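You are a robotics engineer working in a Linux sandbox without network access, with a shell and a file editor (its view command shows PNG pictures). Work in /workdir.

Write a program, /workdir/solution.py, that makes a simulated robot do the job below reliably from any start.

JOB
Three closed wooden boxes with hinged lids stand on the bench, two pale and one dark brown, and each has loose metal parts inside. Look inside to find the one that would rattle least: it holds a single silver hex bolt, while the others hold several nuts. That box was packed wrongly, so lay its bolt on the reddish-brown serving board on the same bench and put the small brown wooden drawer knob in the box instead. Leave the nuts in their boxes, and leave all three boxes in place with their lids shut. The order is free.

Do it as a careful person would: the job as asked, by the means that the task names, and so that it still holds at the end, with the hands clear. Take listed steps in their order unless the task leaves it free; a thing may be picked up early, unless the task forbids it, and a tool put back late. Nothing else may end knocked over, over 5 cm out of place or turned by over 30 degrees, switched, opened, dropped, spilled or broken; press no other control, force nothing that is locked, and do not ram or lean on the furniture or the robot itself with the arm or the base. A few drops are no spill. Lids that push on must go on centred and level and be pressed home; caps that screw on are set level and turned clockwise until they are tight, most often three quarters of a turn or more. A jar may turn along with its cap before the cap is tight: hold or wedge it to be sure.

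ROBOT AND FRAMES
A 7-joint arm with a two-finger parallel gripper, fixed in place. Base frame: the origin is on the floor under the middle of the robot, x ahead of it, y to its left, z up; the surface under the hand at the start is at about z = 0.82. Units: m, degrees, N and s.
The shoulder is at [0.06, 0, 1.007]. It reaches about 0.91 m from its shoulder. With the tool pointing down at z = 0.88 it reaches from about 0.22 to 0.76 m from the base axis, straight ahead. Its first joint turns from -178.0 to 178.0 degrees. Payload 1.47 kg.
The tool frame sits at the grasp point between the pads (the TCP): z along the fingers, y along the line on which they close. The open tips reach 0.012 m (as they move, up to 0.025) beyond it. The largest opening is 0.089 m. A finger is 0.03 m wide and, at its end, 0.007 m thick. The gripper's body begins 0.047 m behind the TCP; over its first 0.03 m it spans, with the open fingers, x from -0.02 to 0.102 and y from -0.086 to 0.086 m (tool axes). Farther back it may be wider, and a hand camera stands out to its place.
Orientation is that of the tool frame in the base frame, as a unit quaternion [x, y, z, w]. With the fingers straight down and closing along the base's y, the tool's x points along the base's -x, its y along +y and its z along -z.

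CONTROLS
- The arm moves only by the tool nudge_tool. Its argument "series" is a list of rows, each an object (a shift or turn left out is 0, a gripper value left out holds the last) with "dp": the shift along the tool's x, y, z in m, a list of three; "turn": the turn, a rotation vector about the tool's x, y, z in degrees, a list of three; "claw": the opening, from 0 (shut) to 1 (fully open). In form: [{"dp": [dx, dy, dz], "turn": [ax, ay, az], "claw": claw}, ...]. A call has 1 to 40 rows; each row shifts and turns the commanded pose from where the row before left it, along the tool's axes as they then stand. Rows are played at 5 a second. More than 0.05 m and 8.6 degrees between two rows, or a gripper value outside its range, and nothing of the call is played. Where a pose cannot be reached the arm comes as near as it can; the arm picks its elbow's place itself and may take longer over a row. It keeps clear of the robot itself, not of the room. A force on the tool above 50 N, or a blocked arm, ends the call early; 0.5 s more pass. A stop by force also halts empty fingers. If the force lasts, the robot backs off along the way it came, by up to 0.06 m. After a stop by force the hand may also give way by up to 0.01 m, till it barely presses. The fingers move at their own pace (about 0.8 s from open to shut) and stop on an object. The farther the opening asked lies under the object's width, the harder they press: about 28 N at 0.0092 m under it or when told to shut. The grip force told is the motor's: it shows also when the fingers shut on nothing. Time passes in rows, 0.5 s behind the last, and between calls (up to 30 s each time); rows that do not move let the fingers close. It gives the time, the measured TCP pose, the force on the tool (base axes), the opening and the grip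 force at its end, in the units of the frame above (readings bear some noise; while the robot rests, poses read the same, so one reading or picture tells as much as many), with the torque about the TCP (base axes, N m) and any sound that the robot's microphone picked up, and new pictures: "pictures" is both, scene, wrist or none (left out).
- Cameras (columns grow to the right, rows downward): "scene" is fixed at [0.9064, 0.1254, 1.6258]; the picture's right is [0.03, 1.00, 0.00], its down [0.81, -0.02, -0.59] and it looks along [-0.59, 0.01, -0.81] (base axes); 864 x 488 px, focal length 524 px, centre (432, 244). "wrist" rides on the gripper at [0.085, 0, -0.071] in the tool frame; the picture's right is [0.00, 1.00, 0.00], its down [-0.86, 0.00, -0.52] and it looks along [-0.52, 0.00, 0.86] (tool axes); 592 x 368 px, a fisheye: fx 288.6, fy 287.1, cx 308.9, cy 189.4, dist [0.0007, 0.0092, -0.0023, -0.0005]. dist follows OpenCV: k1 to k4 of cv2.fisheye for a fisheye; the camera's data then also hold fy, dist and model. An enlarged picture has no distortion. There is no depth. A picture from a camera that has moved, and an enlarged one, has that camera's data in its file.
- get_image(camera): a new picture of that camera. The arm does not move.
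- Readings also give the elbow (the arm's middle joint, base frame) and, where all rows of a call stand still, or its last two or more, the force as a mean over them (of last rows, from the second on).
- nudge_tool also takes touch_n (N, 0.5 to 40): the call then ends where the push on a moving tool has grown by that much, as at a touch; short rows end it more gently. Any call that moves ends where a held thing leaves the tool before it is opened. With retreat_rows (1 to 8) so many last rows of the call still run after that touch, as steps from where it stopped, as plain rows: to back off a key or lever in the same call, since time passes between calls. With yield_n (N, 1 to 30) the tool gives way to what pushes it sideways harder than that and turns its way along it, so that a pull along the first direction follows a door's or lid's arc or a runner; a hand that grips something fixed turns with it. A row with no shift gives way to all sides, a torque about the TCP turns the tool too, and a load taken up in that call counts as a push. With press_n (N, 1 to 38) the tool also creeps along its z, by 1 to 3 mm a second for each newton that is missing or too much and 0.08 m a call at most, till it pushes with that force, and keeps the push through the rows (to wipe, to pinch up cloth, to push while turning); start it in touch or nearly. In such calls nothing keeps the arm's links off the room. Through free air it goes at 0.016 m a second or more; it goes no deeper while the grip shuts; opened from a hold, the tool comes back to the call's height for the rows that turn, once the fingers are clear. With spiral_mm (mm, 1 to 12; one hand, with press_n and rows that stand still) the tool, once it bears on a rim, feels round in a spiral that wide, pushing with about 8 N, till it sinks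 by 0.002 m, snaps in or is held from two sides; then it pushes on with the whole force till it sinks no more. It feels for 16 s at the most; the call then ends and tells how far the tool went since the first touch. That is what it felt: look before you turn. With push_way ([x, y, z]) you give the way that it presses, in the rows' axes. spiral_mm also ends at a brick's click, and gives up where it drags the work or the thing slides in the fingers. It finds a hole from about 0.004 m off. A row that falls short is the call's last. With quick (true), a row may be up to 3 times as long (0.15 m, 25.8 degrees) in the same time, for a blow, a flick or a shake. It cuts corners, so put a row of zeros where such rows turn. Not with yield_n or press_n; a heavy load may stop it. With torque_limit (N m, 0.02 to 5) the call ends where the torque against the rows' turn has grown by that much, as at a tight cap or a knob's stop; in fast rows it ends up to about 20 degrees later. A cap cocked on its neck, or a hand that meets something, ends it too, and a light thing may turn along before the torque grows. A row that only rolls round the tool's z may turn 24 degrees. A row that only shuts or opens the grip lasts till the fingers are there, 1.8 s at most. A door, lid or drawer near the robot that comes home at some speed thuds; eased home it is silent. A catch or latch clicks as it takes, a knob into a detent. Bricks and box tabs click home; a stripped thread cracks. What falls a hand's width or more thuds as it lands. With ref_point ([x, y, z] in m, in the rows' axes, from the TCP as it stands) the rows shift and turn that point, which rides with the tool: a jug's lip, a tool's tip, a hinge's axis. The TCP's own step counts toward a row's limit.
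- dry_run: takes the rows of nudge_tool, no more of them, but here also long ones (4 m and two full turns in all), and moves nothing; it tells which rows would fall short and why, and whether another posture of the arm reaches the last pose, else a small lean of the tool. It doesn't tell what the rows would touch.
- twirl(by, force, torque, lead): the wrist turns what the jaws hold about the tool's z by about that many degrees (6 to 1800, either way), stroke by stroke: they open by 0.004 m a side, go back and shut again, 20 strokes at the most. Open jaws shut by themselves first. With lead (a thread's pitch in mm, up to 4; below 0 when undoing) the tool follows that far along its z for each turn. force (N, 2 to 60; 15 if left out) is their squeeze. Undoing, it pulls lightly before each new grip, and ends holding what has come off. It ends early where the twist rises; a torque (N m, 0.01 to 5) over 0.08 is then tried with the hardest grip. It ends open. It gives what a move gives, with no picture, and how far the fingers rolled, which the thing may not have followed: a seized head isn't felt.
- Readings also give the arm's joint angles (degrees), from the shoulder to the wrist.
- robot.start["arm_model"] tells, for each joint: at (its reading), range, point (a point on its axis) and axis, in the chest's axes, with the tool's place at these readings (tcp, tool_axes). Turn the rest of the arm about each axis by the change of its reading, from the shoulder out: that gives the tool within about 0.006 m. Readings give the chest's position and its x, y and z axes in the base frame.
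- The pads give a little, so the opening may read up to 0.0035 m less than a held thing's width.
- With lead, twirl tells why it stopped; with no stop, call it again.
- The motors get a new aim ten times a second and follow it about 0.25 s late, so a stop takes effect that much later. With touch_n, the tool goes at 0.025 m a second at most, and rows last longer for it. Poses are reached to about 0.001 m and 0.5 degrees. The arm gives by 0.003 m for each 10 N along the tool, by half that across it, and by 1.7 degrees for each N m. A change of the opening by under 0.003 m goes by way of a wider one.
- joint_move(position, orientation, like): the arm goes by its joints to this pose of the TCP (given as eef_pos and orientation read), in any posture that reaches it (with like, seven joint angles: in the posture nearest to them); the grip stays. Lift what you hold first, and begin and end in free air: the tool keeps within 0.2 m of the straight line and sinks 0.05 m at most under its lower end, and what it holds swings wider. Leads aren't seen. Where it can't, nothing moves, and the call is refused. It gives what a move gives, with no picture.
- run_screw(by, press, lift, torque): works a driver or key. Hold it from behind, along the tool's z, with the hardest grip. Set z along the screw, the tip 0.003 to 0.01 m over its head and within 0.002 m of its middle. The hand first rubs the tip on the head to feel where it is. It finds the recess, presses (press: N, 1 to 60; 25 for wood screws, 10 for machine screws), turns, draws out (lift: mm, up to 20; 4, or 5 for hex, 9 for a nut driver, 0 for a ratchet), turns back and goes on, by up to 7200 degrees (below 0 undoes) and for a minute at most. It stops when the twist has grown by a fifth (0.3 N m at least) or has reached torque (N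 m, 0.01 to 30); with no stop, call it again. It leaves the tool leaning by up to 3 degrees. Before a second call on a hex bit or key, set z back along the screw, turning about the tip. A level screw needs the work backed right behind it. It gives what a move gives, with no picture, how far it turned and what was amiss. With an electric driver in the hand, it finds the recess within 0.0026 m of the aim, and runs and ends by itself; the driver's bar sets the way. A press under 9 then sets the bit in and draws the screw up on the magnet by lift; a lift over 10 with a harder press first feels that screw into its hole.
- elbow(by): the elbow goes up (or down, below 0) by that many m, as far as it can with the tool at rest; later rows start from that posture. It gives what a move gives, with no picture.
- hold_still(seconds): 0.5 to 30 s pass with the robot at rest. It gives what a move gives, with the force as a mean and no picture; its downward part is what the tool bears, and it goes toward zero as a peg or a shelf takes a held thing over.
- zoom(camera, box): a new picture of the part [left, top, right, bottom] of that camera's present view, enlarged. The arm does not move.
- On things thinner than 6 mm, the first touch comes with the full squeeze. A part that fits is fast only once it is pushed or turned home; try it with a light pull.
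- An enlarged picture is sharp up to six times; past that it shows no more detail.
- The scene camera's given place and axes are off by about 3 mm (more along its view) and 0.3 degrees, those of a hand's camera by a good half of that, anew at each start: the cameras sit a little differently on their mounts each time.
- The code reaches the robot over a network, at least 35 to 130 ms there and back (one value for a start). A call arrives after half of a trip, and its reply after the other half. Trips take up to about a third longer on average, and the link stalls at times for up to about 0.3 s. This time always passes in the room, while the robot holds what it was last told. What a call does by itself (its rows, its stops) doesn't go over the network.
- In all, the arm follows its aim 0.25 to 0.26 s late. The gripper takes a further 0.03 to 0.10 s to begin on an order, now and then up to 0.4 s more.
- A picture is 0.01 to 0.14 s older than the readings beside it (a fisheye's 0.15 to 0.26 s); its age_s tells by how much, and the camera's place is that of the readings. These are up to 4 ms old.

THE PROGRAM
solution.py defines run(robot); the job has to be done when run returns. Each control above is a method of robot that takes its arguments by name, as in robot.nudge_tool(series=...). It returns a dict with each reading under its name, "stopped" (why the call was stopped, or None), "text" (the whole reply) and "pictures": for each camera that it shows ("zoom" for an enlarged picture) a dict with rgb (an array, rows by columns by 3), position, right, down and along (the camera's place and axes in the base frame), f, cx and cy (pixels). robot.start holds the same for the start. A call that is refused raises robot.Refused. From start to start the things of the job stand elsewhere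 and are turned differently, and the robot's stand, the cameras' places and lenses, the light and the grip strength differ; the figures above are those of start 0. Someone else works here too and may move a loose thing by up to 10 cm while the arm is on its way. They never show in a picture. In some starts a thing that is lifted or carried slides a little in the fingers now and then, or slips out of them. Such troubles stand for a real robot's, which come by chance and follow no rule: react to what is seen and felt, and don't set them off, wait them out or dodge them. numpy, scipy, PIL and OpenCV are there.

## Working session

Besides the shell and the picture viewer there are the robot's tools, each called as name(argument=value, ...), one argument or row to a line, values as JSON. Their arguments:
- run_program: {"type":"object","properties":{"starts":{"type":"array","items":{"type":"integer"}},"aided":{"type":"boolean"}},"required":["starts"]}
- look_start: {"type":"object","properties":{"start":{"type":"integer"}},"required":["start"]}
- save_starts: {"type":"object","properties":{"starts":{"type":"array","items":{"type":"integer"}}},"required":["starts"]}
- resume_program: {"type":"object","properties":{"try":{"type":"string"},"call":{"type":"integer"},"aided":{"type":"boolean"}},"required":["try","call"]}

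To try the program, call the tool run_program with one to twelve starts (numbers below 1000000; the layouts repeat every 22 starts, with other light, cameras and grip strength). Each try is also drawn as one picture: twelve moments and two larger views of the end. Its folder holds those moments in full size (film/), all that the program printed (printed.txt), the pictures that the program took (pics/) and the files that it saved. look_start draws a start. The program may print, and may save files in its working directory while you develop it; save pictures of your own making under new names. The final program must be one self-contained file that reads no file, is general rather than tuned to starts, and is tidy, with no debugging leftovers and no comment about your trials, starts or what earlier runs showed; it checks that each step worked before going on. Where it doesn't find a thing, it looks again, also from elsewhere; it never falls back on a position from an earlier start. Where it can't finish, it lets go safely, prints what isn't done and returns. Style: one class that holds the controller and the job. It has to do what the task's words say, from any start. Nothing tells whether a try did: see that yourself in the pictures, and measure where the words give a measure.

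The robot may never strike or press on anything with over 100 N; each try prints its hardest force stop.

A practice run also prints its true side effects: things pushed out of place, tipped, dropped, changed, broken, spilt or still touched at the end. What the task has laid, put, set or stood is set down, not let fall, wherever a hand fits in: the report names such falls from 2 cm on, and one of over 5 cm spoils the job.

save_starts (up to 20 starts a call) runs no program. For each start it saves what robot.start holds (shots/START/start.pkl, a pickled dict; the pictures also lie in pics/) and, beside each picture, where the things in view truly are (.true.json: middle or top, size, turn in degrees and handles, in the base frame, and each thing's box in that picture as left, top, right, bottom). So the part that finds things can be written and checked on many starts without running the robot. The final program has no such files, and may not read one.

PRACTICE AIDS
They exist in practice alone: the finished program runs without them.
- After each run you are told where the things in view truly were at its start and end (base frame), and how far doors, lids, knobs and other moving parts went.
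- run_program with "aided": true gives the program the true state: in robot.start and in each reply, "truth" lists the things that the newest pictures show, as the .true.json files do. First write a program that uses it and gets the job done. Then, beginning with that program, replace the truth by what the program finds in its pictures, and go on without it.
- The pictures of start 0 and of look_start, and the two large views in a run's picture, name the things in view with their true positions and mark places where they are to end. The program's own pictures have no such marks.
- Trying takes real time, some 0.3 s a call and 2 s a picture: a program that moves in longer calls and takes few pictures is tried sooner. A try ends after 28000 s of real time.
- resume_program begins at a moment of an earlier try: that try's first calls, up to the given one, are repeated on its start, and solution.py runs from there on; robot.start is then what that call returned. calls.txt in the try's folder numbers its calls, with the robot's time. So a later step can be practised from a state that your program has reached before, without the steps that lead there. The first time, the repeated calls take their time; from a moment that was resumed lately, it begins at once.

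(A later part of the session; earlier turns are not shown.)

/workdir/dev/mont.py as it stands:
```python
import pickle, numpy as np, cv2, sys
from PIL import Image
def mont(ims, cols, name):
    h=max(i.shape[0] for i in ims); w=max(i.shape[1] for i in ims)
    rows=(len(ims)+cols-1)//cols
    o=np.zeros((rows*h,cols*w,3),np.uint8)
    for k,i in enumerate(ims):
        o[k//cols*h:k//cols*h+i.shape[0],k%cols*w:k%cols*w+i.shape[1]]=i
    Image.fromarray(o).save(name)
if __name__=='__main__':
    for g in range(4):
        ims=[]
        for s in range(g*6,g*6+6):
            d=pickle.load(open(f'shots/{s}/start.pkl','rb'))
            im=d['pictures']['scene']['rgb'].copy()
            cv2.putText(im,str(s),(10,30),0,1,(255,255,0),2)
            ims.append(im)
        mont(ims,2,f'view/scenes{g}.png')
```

View /workdir/view/scenes0.png

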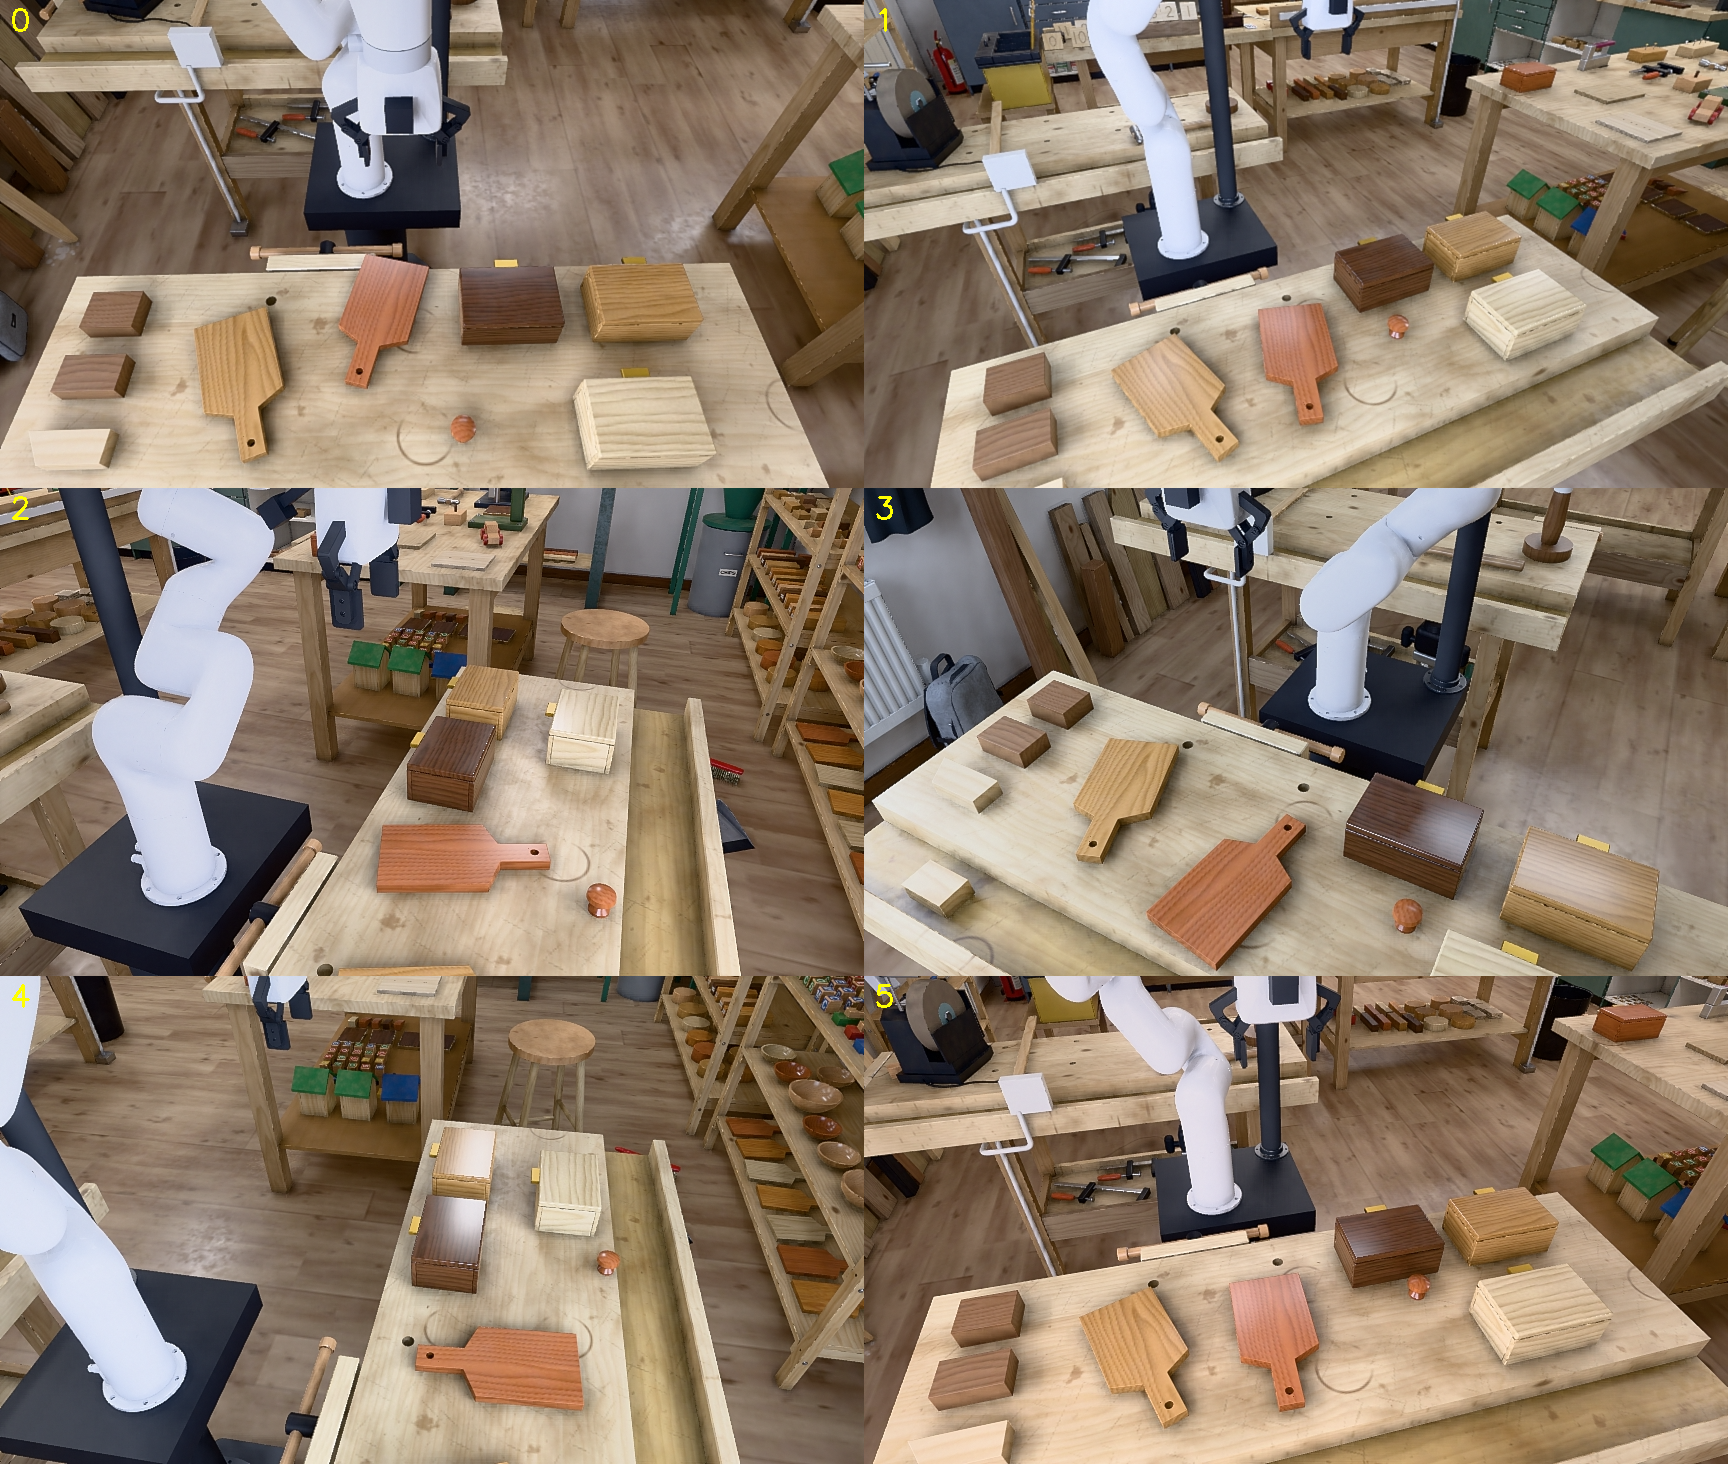

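View /workdir/view/scenes1.png

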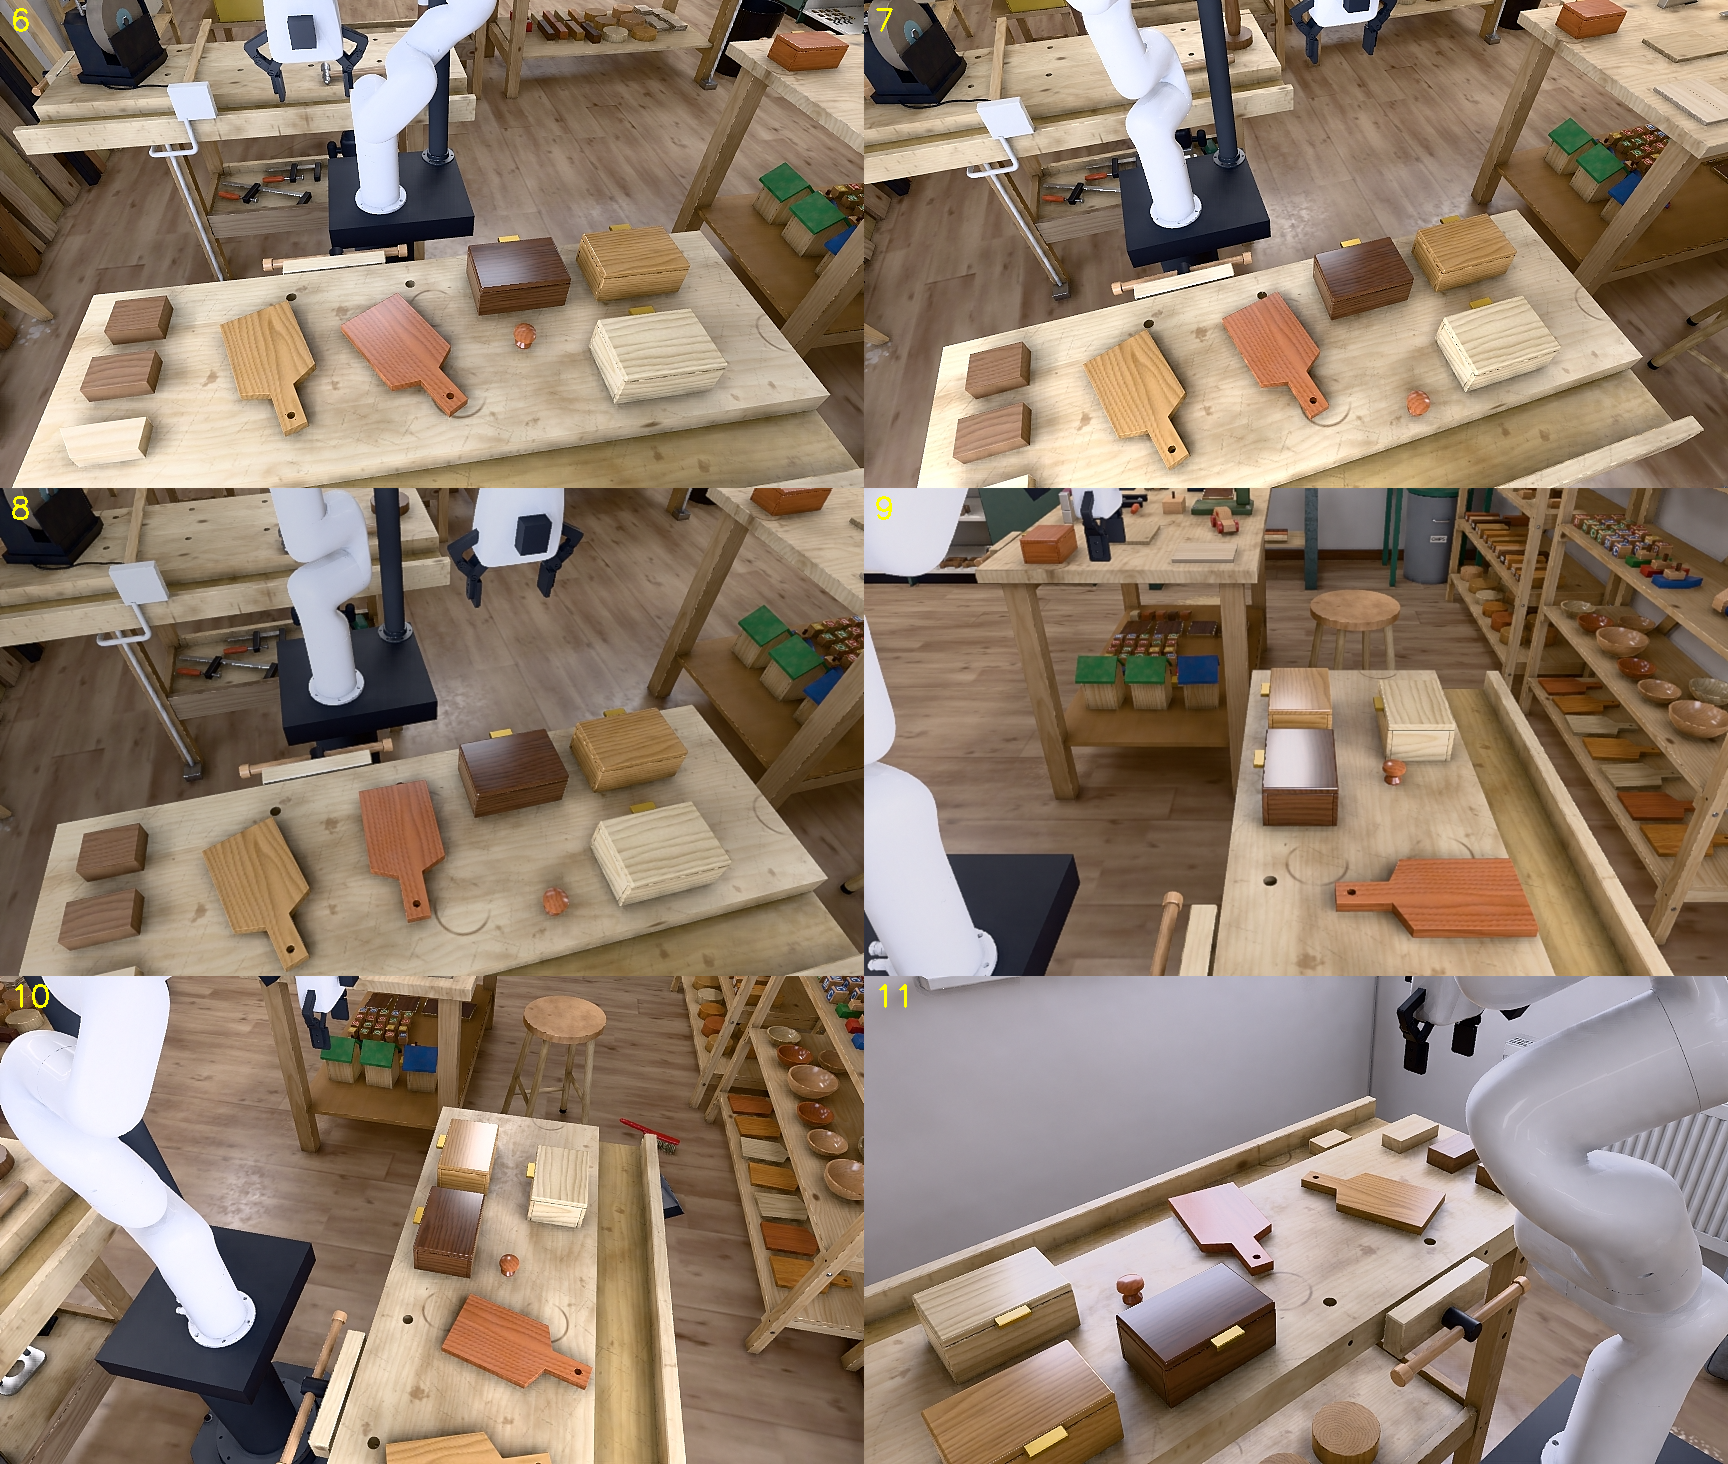

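View /workdir/view/scenes2.png

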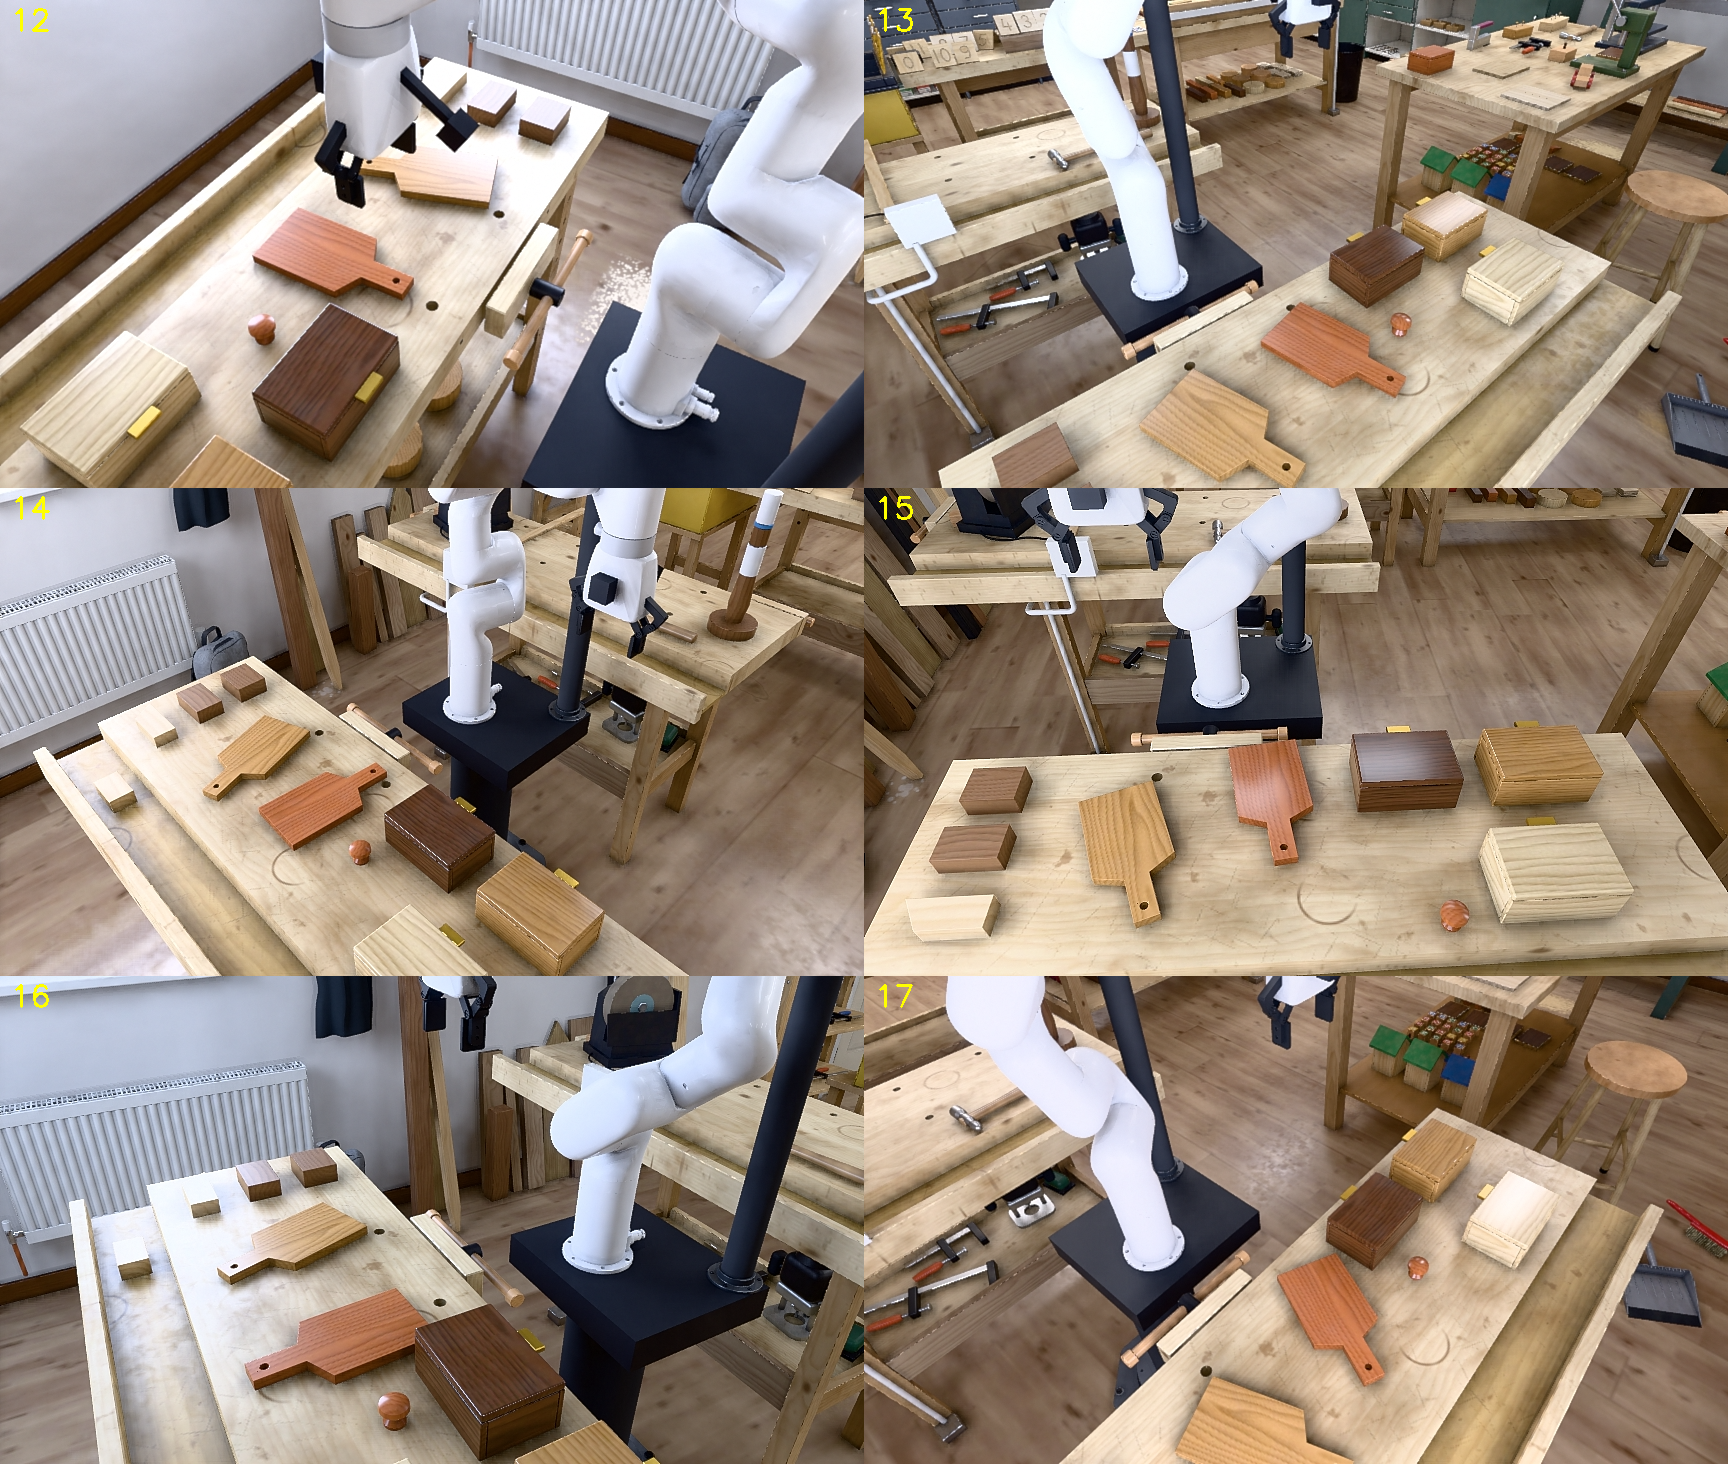

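View /workdir/view/scenes3.png

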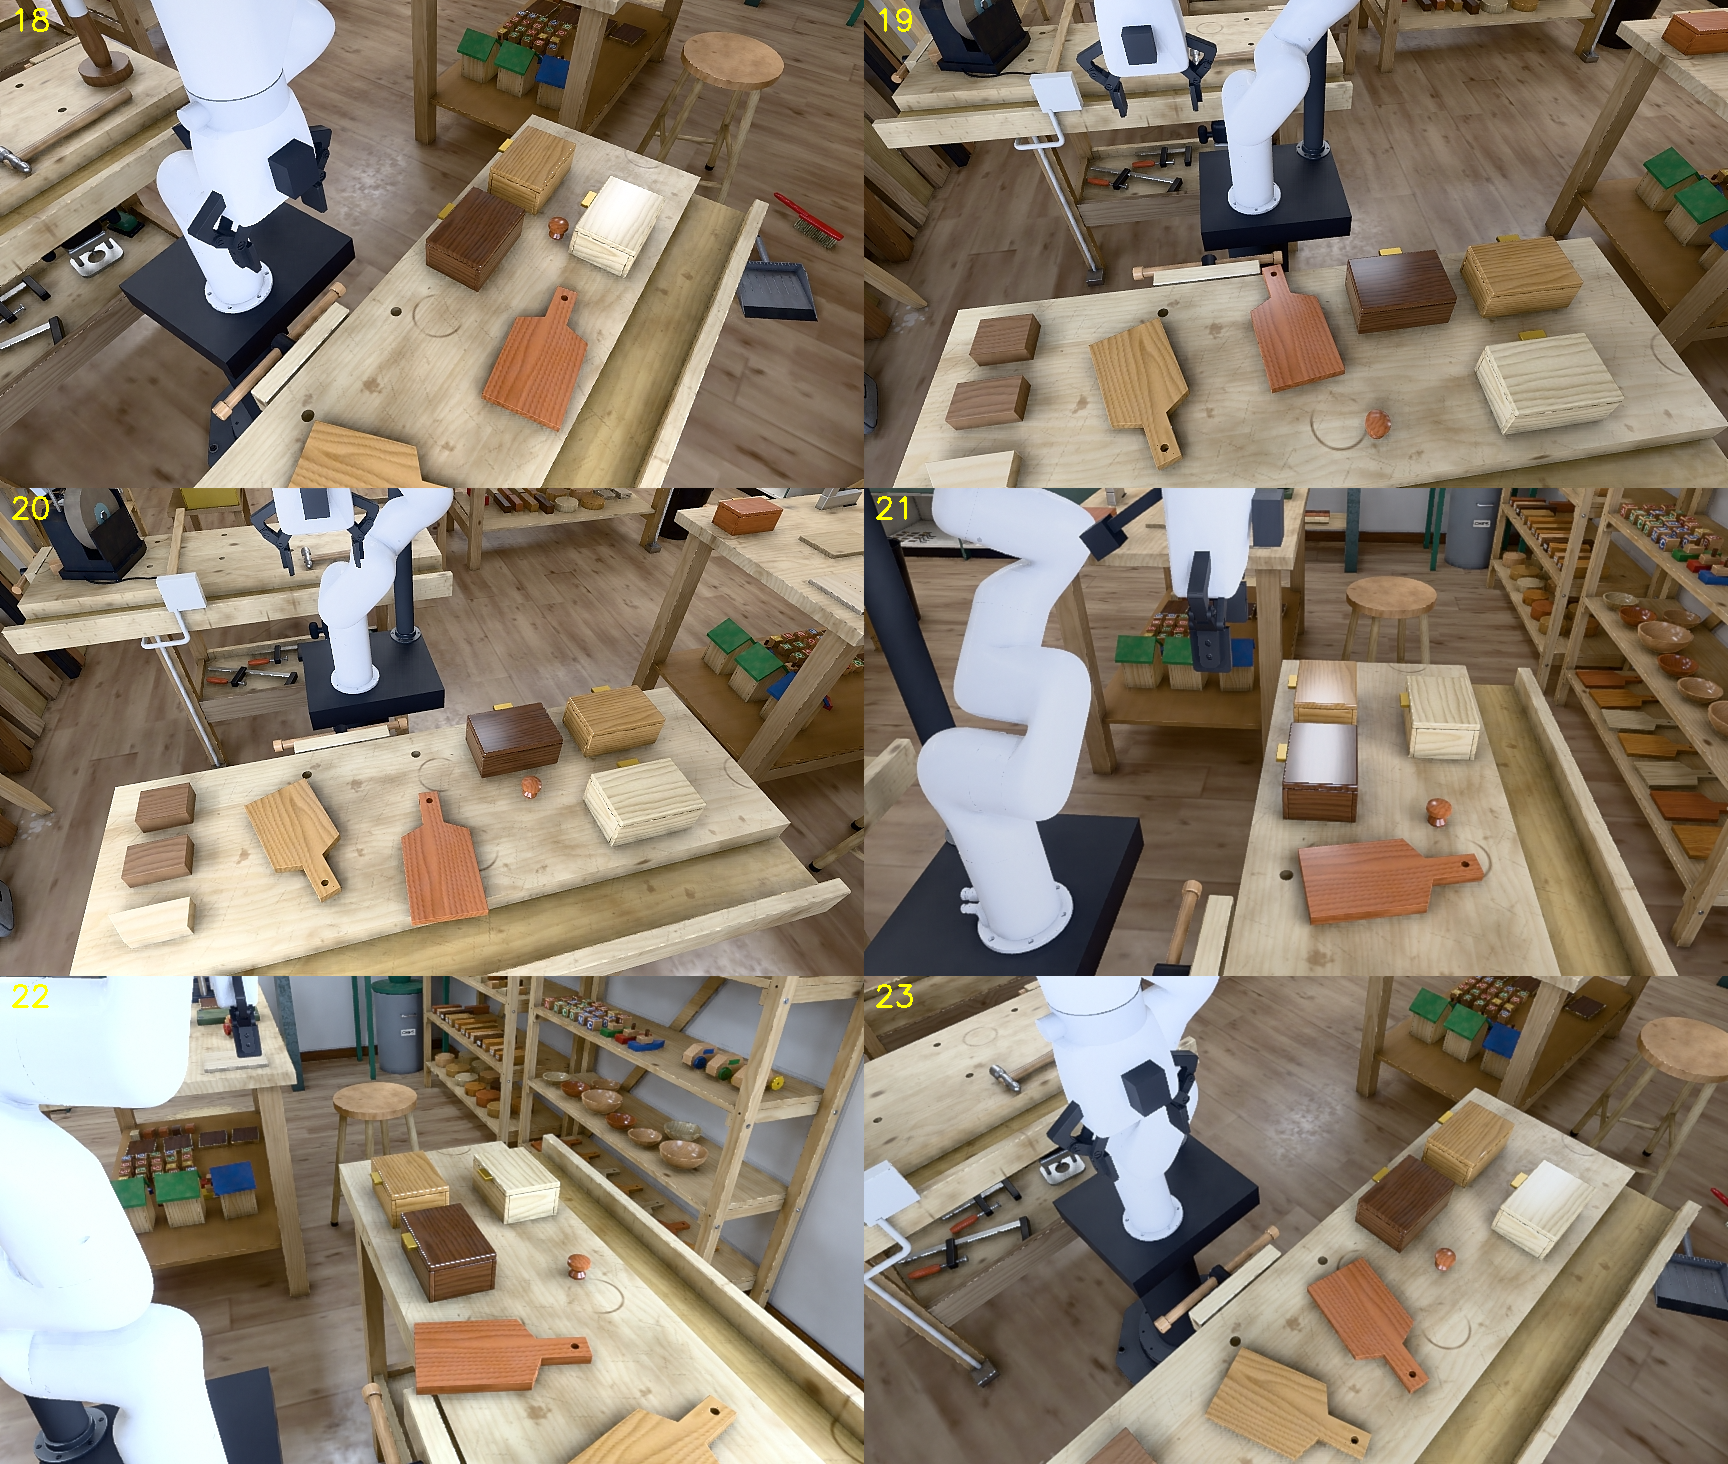

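```bash
cd /workdir; cat > dev/tab.py <<'E'
import json,pickle
for s in range(40):
    t={}
    for c in ('scene','wrist'):
        for x in json.load(open(f'shots/{s}/pics/000_{c}.true.json'))['things']:
            t[(x['name'],tuple(x['centre']))]=x
    d=pickle.load(open(f'shots/{s}/start.pkl','rb'))
    out=f"{s} eef {d['eef_pos']} z{d['chest position'][2]} "
    for (n,c),x in sorted(t.items()):
        if 'vice' in n or 'lid' in n: continue
        out+=f"| {n.split()[-1]} {c} {x.get('yaw')}"
    print(out)
names=set()
for s in range(40):
    for c in ('scene','wrist'):
        for x in json.load(open(f'shots/{s}/pics/000_{c}.true.json'))['things']:
            names.add((x['name'],tuple(x.get('size',())),tuple(x.get('foot_top_z',()))))
for n in sorted(names):print(n)
E
python3 dev/tab.py
```

```text
0 eef [0.3891, 0.1048, 1.1308] z1.007 | knob (0.668, 0.183, 0.837) -103.0| box (0.47, 0.27, 0.85) -90.0| board (0.475, 0.051, 0.828) -105.0| board (0.583, -0.16, 0.828) -71.0
1 eef [0.0965, 0.3693, 1.1839] z1.0071 | knob (0.596, 0.276, 0.837) -116.0| board (0.584, 0.089, 0.828) -105.0
2 eef [0.3912, 0.0211, 1.2186] z1.0069 | knob (0.68, 0.05, 0.837) -28.0| board (0.489, 0.084, 0.828) -72.0| board (0.533, -0.16, 0.828) -71.0
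3 eef [0.3886, -0.0487, 1.1841] z1.0071 | knob (0.537, 0.306, 0.837) 13.0| board (0.533, -0.16, 0.828) -71.0| board (0.574, 0.086, 0.828) 80.0
4 eef [0.2785, 0.305, 1.2156] z1.0072 | knob (0.791, 0.281, 0.837) 140.0| box (0.52, 0.27, 0.85) -90.0| board (0.619, 0.056, 0.828) 94.0
5 eef [0.3556, 0.093, 1.1992] z1.0069 | knob (0.512, 0.292, 0.837) 166.0| box (0.42, 0.27, 0.85) -90.0| board (0.547, 0.041, 0.828) -92.0
6 eef [0.3436, -0.0949, 1.182] z1.0069 | knob (0.592, 0.203, 0.837) -67.0| board (0.583, -0.21, 0.828) -71.0| board (0.595, 0.011, 0.828) -60.0
7 eef [0.2687, 0.3255, 1.2184] z1.007 | knob (0.725, 0.317, 0.837) -99.0| box (0.47, 0.32, 0.85) -90.0| board (0.571, 0.131, 0.828) -76.0
8 eef [0.4156, 0.2475, 1.1955] z1.007 | knob (0.702, 0.261, 0.837) -20.0| box (0.47, 0.27, 0.85) -90.0| box (0.47, 0.49, 0.85) -90.0| board (0.555, 0.062, 0.828) -91.0
9 eef [0.2232, 0.4551, 1.1614] z1.0069 | knob (0.671, 0.305, 0.837) -29.0| box (0.52, 0.49, 0.85) -90.0| board (0.685, 0.046, 0.828) 90.0
10 eef [0.2277, 0.3534, 1.1855] z1.007 | knob (0.593, 0.174, 0.837) -63.0| box (0.47, 0.22, 0.85) -90.0| box (0.47, 0.44, 0.85) -90.0| board (0.632, 0.01, 0.828) -105.0
11 eef [0.4253, -0.0979, 1.1356] z1.0071 | knob (0.618, 0.281, 0.837) -60.0| offcut (0.46, -0.39, 0.838) -90.0| offcut (0.57, -0.39, 0.837) -90.0| board (0.583, -0.16, 0.828) -71.0| board (0.66, 0.08, 0.828) 77.0
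12 eef [0.3956, 0.1674, 1.1457] z1.007 | knob (0.555, 0.246, 0.837) -108.0| box (0.42, 0.27, 0.85) -90.0| box (0.42, 0.49, 0.85) -90.0| board (0.543, 0.081, 0.828) 92.0
13 eef [0.1367, 0.3671, 1.2138] z1.007 | knob (0.552, 0.245, 0.837) 140.0| board (0.522, 0.117, 0.828) -75.0
14 eef [0.1745, 0.4028, 1.1651] z1.0069 | knob (0.582, 0.243, 0.837) -162.0| box (0.47, 0.32, 0.85) -90.0| board (0.534, 0.093, 0.828) 87.0
15 eef [0.3784, -0.0746, 1.2217] z1.007 | knob (0.669, 0.343, 0.837) -90.0| board (0.445, 0.106, 0.828) -82.0| board (0.533, -0.11, 0.828) -71.0
16 eef [0.3902, 0.0344, 1.2013] z1.007 | knob (0.583, 0.254, 0.837) -48.0| box (0.47, 0.27, 0.85) -90.0| board (0.597, 0.104, 0.828) -87.0
17 eef [0.2758, 0.2266, 1.2198] z1.007 | knob (0.539, 0.237, 0.837) -2.0| box (0.42, 0.27, 0.85) -90.0| board (0.487, 0.066, 0.828) -115.0
18 eef [0.3816, -0.0888, 1.1875] z1.007 | knob (0.529, 0.389, 0.837) 21.0| board (0.533, -0.16, 0.828) -71.0| board (0.621, 0.153, 0.828) 8.0
19 eef [0.3501, -0.1272, 1.1875] z1.0069 | knob (0.69, 0.129, 0.837) 127.0| board (0.483, 0.026, 0.828) 98.0| board (0.583, -0.21, 0.828) -71.0
20 eef [0.3898, -0.0381, 1.2343] z1.0069 | knob (0.58, 0.268, 0.837) 174.0| board (0.661, 0.066, 0.828) 84.0
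21 eef [0.3861, -0.0666, 1.2265] z1.0071 | knob (0.646, 0.153, 0.837) 43.0| board (0.573, 0.031, 0.828) -78.0
22 eef [0.2135, 0.3681, 1.1989] z1.0069 | knob (0.668, 0.183, 0.837) -103.0| board (0.475, 0.051, 0.828) -105.0
23 eef [0.3496, -0.0988, 1.2399] z1.0071 | knob (0.596, 0.276, 0.837) -116.0| board (0.584, 0.089, 0.828) -105.0
24 eef [0.1926, 0.3739, 1.1381] z1.0069 | knob (0.68, 0.05, 0.837) -28.0| box (0.42, 0.27, 0.85) -90.0| box (0.42, 0.49, 0.85) -90.0| board (0.489, 0.084, 0.828) -72.0
25 eef [0.3914, -0.0193, 1.2216] z1.007 | knob (0.537, 0.306, 0.837) 13.0| board (0.533, -0.16, 0.828) -71.0| board (0.574, 0.086, 0.828) 80.0
26 eef [0.3202, -0.0156, 1.205] z1.0071 | knob (0.791, 0.281, 0.837) 140.0| board (0.619, 0.056, 0.828) 94.0
27 eef [0.4483, 0.0504, 1.1621] z1.0071 | knob (0.512, 0.292, 0.837) 166.0| box (0.42, 0.27, 0.85) -90.0| board (0.533, -0.16, 0.828) -71.0| board (0.547, 0.041, 0.828) -92.0
28 eef [0.3217, 0.3329, 1.1932] z1.007 | knob (0.592, 0.203, 0.837) -67.0| box (0.47, 0.22, 0.85) -90.0| box (0.47, 0.44, 0.85) -90.0| board (0.595, 0.011, 0.828) -60.0
29 eef [0.2878, 0.3624, 1.2023] z1.0069 | knob (0.725, 0.317, 0.837) -99.0| box (0.47, 0.32, 0.85) -90.0| box (0.47, 0.54, 0.85) -90.0| board (0.571, 0.131, 0.828) -76.0
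30 eef [0.3718, 0.0252, 1.2331] z1.0068 | knob (0.702, 0.261, 0.837) -20.0| board (0.555, 0.062, 0.828) -91.0
31 eef [0.3499, 0.1755, 1.2309] z1.007 | knob (0.671, 0.305, 0.837) -29.0| box (0.52, 0.27, 0.85) -90.0| board (0.685, 0.046, 0.828) 90.0
32 eef [0.3201, 0.4276, 1.1433] z1.0071 | knob (0.593, 0.174, 0.837) -63.0| box (0.47, 0.22, 0.85) -90.0| box (0.47, 0.44, 0.85) -90.0| board (0.632, 0.01, 0.828) -105.0
33 eef [0.3644, 0.0467, 1.1645] z1.0071 | knob (0.618, 0.281, 0.837) -60.0| box (0.47, 0.27, 0.85) -90.0| board (0.583, -0.16, 0.828) -71.0| board (0.66, 0.08, 0.828) 77.0
34 eef [0.2643, 0.3702, 1.1342] z1.0071 | knob (0.555, 0.246, 0.837) -108.0| box (0.42, 0.27, 0.85) -90.0| box (0.42, 0.49, 0.85) -90.0| board (0.543, 0.081, 0.828) 92.0
35 eef [0.3824, 0.0816, 1.1501] z1.007 | knob (0.552, 0.245, 0.837) 140.0| box (0.42, 0.32, 0.85) -90.0| board (0.522, 0.117, 0.828) -75.0| board (0.533, -0.11, 0.828) -71.0
36 eef [0.3654, 0.1701, 1.2373] z1.007 | knob (0.582, 0.243, 0.837) -162.0| box (0.47, 0.32, 0.85) -90.0| board (0.534, 0.093, 0.828) 87.0
37 eef [0.4119, -0.0102, 1.166] z1.0071 | knob (0.669, 0.343, 0.837) -90.0| board (0.445, 0.106, 0.828) -82.0| board (0.533, -0.11, 0.828) -71.0
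38 eef [0.3936, 0.2437, 1.2166] z1.0071 | knob (0.583, 0.254, 0.837) -48.0| box (0.47, 0.27, 0.85) -90.0| board (0.597, 0.104, 0.828) -87.0
39 eef [0.2128, 0.3274, 1.1727] z1.0068 | knob (0.539, 0.237, 0.837) -2.0| box (0.42, 0.27, 0.85) -90.0| box (0.42, 0.49, 0.85) -90.0| board (0.487, 0.067, 0.828) -115.0
('drawer knob', (0.038, 0.036, 0.034), (0.82, 0.854))
('hinged box', (0.16, 0.11, 0.06), (0.82, 0.88))
('hinged box lid', (), ())
('offcut', (0.084, 0.067, 0.037), (0.82, 0.857))
('offcut', (0.096, 0.06, 0.033), (0.82, 0.853))
('serving board', (0.12, 0.24, 0.016), (0.82, 0.836))
('third bench vice handle', (), ())
('third bench vice jaw', (), ())
```

```bash
cd /workdir; cat > dev/m2.py <<'E'
import sys; sys.path.insert(0,'dev')
from mont import *
ims=[]
for s in (1,4,7,9,10,12,14,22,28):
    d=pickle.load(open(f'shots/{s}/start.pkl','rb'))
    im=d['pictures']['wrist']['rgb'].copy()
    cv2.putText(im,str(s),(10,30),0,1,(255,255,0),2)
    ims.append(im)
mont(ims,3,f'view/wrists.png')
for s in range(0,40,3):
    d=pickle.load(open(f'shots/{s}/start.pkl','rb'))
    w=d['pictures']['wrist']; c=d['pictures']['scene']
    print(s,d['orientation'],d['joint angles'],w['rgb'].shape,w['f'],w['cx'],w['cy'],w.get('model'),c['rgb'].shape,c['f'],c.get('model'),c['position'])
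E
python3 dev/m2.py
```

```text
0 [0.0, 1.0, 0.0, 0.0] [70.4, -32.8, -35.9, 112.6, -18.5, 94.7, -142.5] (368, 592, 3) 288.6 308.9 189.4 fisheye (488, 864, 3) 524.0 None [0.9064 0.1254 1.6258]
3 [0.0, 1.0, 0.0, 0.0] [-86.4, -42.7, 42.3, 101.4, 29.1, 110.3, 138.3] (368, 592, 3) 288.6 308.9 189.4 fisheye (488, 864, 3) 634.4 None [1.004  0.3925 1.5375]
6 [0.0, 1.0, 0.0, 0.0] [-89.3, -45.2, 36.0, 106.4, 26.4, 110.6, 127.7] (368, 592, 3) 288.6 308.9 189.4 fisheye (488, 864, 3) 520.5 None [ 1.0948 -0.0344  1.5451]
9 [0.0, 1.0, 0.0, 0.0] [65.6, 4.5, 5.0, 79.4, -0.4, 96.1, -109.4] (368, 592, 3) 288.6 308.9 189.4 fisheye (488, 864, 3) 648.8 None [ 0.5186 -0.5446  1.4489]
12 [0.0, 1.0, 0.0, 0.0] [70.5, -22.6, -33.1, 105.4, -12.1, 93.7, -141.4] (368, 592, 3) 288.6 308.9 189.4 fisheye (488, 864, 3) 670.4 None [0.0768 0.5999 1.6089]
15 [0.0, 1.0, 0.0, 0.0] [-109.0, -48.8, 41.9, 91.2, 36.9, 123.1, 123.8] (368, 592, 3) 288.6 308.9 189.4 fisheye (488, 864, 3) 570.8 None [1.029  0.103  1.5537]
18 [0.0, 1.0, 0.0, 0.0] [-103.4, -48.3, 43.3, 99.5, 34.5, 115.2, 125.0] (368, 592, 3) 288.6 308.9 189.4 fisheye (488, 864, 3) 553.0 None [ 0.7209 -0.3196  1.6055]
21 [0.0, 1.0, 0.0, 0.0] [-100.7, -42.8, 43.6, 90.0, 32.5, 119.4, 131.6] (368, 592, 3) 288.6 308.9 189.4 fisheye (488, 864, 3) 638.1 None [ 0.4863 -0.5741  1.4681]
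24 [0.0, 1.0, 0.0, 0.0] [69.3, -14.2, 1.0, 103.6, 0.2, 90.6, -109.7] (368, 592, 3) 288.6 308.9 189.4 fisheye (488, 864, 3) 490.9 None [ 0.7841 -0.2486  1.6184]
27 [0.0, 1.0, 0.0, 0.001] [78.8, -27.6, -50.8, 98.3, -21.3, 99.2, -152.2] (368, 592, 3) 288.6 308.9 189.4 fisheye (488, 864, 3) 670.4 None [1.1258 0.0051 1.9242]
30 [0.0, 1.0, 0.0, 0.0] [91.8, -43.9, -40.1, 91.0, -31.5, 121.2, -137.1] (368, 592, 3) 288.6 308.9 189.4 fisheye (488, 864, 3) 639.8 None [0.0363 0.6482 1.4758]
33 [0.0, 1.0, 0.0, 0.0] [70.3, -41.2, -34.8, 109.9, -22.9, 104.6, -143.4] (368, 592, 3) 288.6 308.9 189.4 fisheye (488, 864, 3) 670.4 None [0.8093 0.7774 1.4908]
36 [0.0, 1.0, 0.0, 0.0] [71.5, -19.0, -30.0, 87.1, -9.9, 109.2, -140.4] (368, 592, 3) 288.6 308.9 189.4 fisheye (488, 864, 3) 670.4 None [0.0543 0.6192 1.581 ]
39 [0.0, 1.0, 0.0, 0.0] [64.7, -18.9, 0.2, 102.0, 0.1, 96.9, -115.1] (368, 592, 3) 288.6 308.9 189.4 fisheye (488, 864, 3) 670.4 None [0.6556 0.7396 1.5042]
```

View /workdir/view/wrists.png

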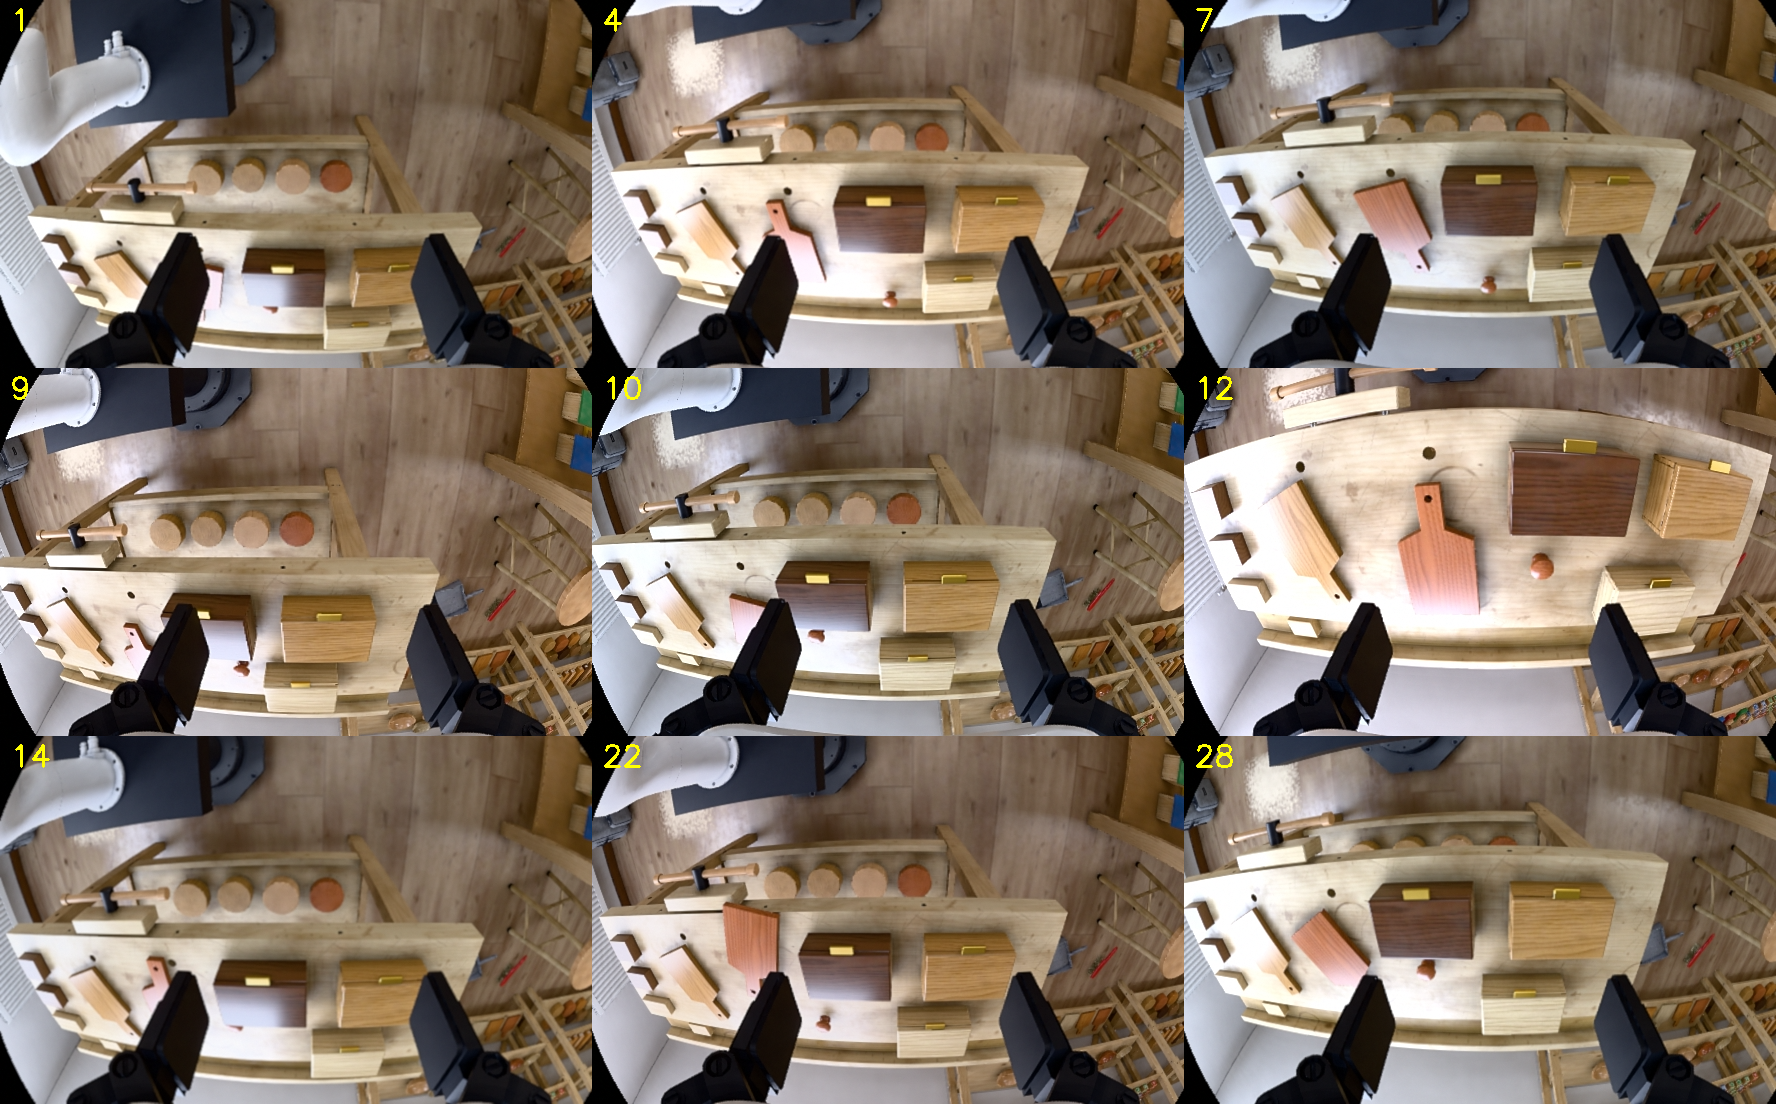

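```bash
cd /workdir; cat > dev/base.py <<'E'
import numpy as np, cv2, pickle, time, os
from scipy.spatial.transform import Rotation as Rot, Slerp

def tool_axes(pitch=0.0, yaw=0.0, roll=0.0):
    """Fingers down, leaned outward by pitch, heading yaw, rolled about own axis."""
    down = np.diag([-1.0, 1.0, -1.0])
    return (Rot.from_euler('z', yaw, degrees=True).as_matrix() @ Rot.from_euler('y', -pitch, degrees=True).as_matrix()
            @ down @ Rot.from_euler('z', roll, degrees=True).as_matrix())

class Dev:
    def __init__(s, robot):
        s.robot = robot; s.last = robot.start; s.n = 0; s.log=[]
    @property
    def p(s): return np.array(s.last['eef_pos'], float)
    @property
    def R(s): return Rot.from_quat(s.last['orientation']).as_matrix()
    def rows(s, poses, step=0.04, turn=7.5):
        p, R = s.p, s.R; out = []
        for pose in poses:
            q, Q = np.array(pose[0], float), pose[1]
            rv = Rot.from_matrix(R.T @ Q).as_rotvec()
            n = max(1, int(np.ceil(max(np.linalg.norm(q - p) / step, np.degrees(np.linalg.norm(rv)) / turn))))
            for k in range(n):
                Rk = R @ Rot.from_rotvec(rv * k / n).as_matrix()
                row = {'dp': (Rk.T @ (q - p) / n).tolist(), 'turn': np.degrees(rv / n).tolist()}
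                if len(pose) > 2 and pose[2] is not None: row['claw'] = pose[2]
                out.append(row)
            p, R = q, Q
        return out
    def go(s, poses, step=0.04, turn=7.5, tag='', **kw):
        rows = s.rows(poses, step, turn)
        for i in range(0, len(rows), 40):
            s.last = s.robot.nudge_tool(series=rows[i:i + 40], **kw)
            if s.last['stopped']: break
        r = s.last
        print(tag, 't', r['t'], 'pos', r['eef_pos'], 'err', np.round((s.p - poses[-1][0]) * 1000, 1), round(np.degrees(Rot.from_matrix(s.R.T @ poses[-1][1]).magnitude()), 1),
              'F', r['ft_force'], 'w', r['width'], r['grasp_force'], 'J', r['joint angles'], 'stop', r['stopped'], r.get('sound', ''))
        return r
    def claw(s, c, n=1):
        s.last = s.robot.nudge_tool(series=[{'claw': c}] * n); r = s.last
        print('claw', c, 'w', r['width'], r['grasp_force'], 'F', r['ft_force'], r['stopped'])
        return r
    def snap(s, cam='wrist', box=None, tag=''):
        r = s.robot.get_image(camera=cam) if box is None else s.robot.zoom(camera=cam, box=box)
        s.log.append((tag, r))
        pickle.dump(s.log, open('log.pkl', 'wb'))
        return r
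E
cat > solution.py <<'E'
import sys, os
sys.path.insert(0,'/workdir/dev')
print(os.getcwd(), os.listdir('.'), os.path.exists('/workdir/dev/base.py'))
from base import *
def run(robot):
    d=Dev(robot)
    print(robot.start['truth'])
    d.go([([0.40,0.38,1.12],tool_axes(0))])
    r=d.snap(); print(r.keys()); print(r['text']); print(r['truth'])
    d.go([([0.58,0.40,1.08],tool_axes(0))])
    r=d.snap(); print(r['truth'])
    d.go([([0.38,0.27,0.96],tool_axes(0))])
    r=d.snap()
    r=d.snap(box=[230,100,390,220]); print(r['text']); print({k:v for k,v in r['pictures']['zoom'].items() if k!='rgb'}, r['pictures']['zoom']['rgb'].shape)
    d.go([([0.36,0.27,0.92],tool_axes(30),0.0)])
    r=d.snap()
    r=d.snap(box=[230,100,390,220])
    d.snap('scene')
    d.snap('scene',box=[400,150,620,360])
E
```

```text
(no output)
```

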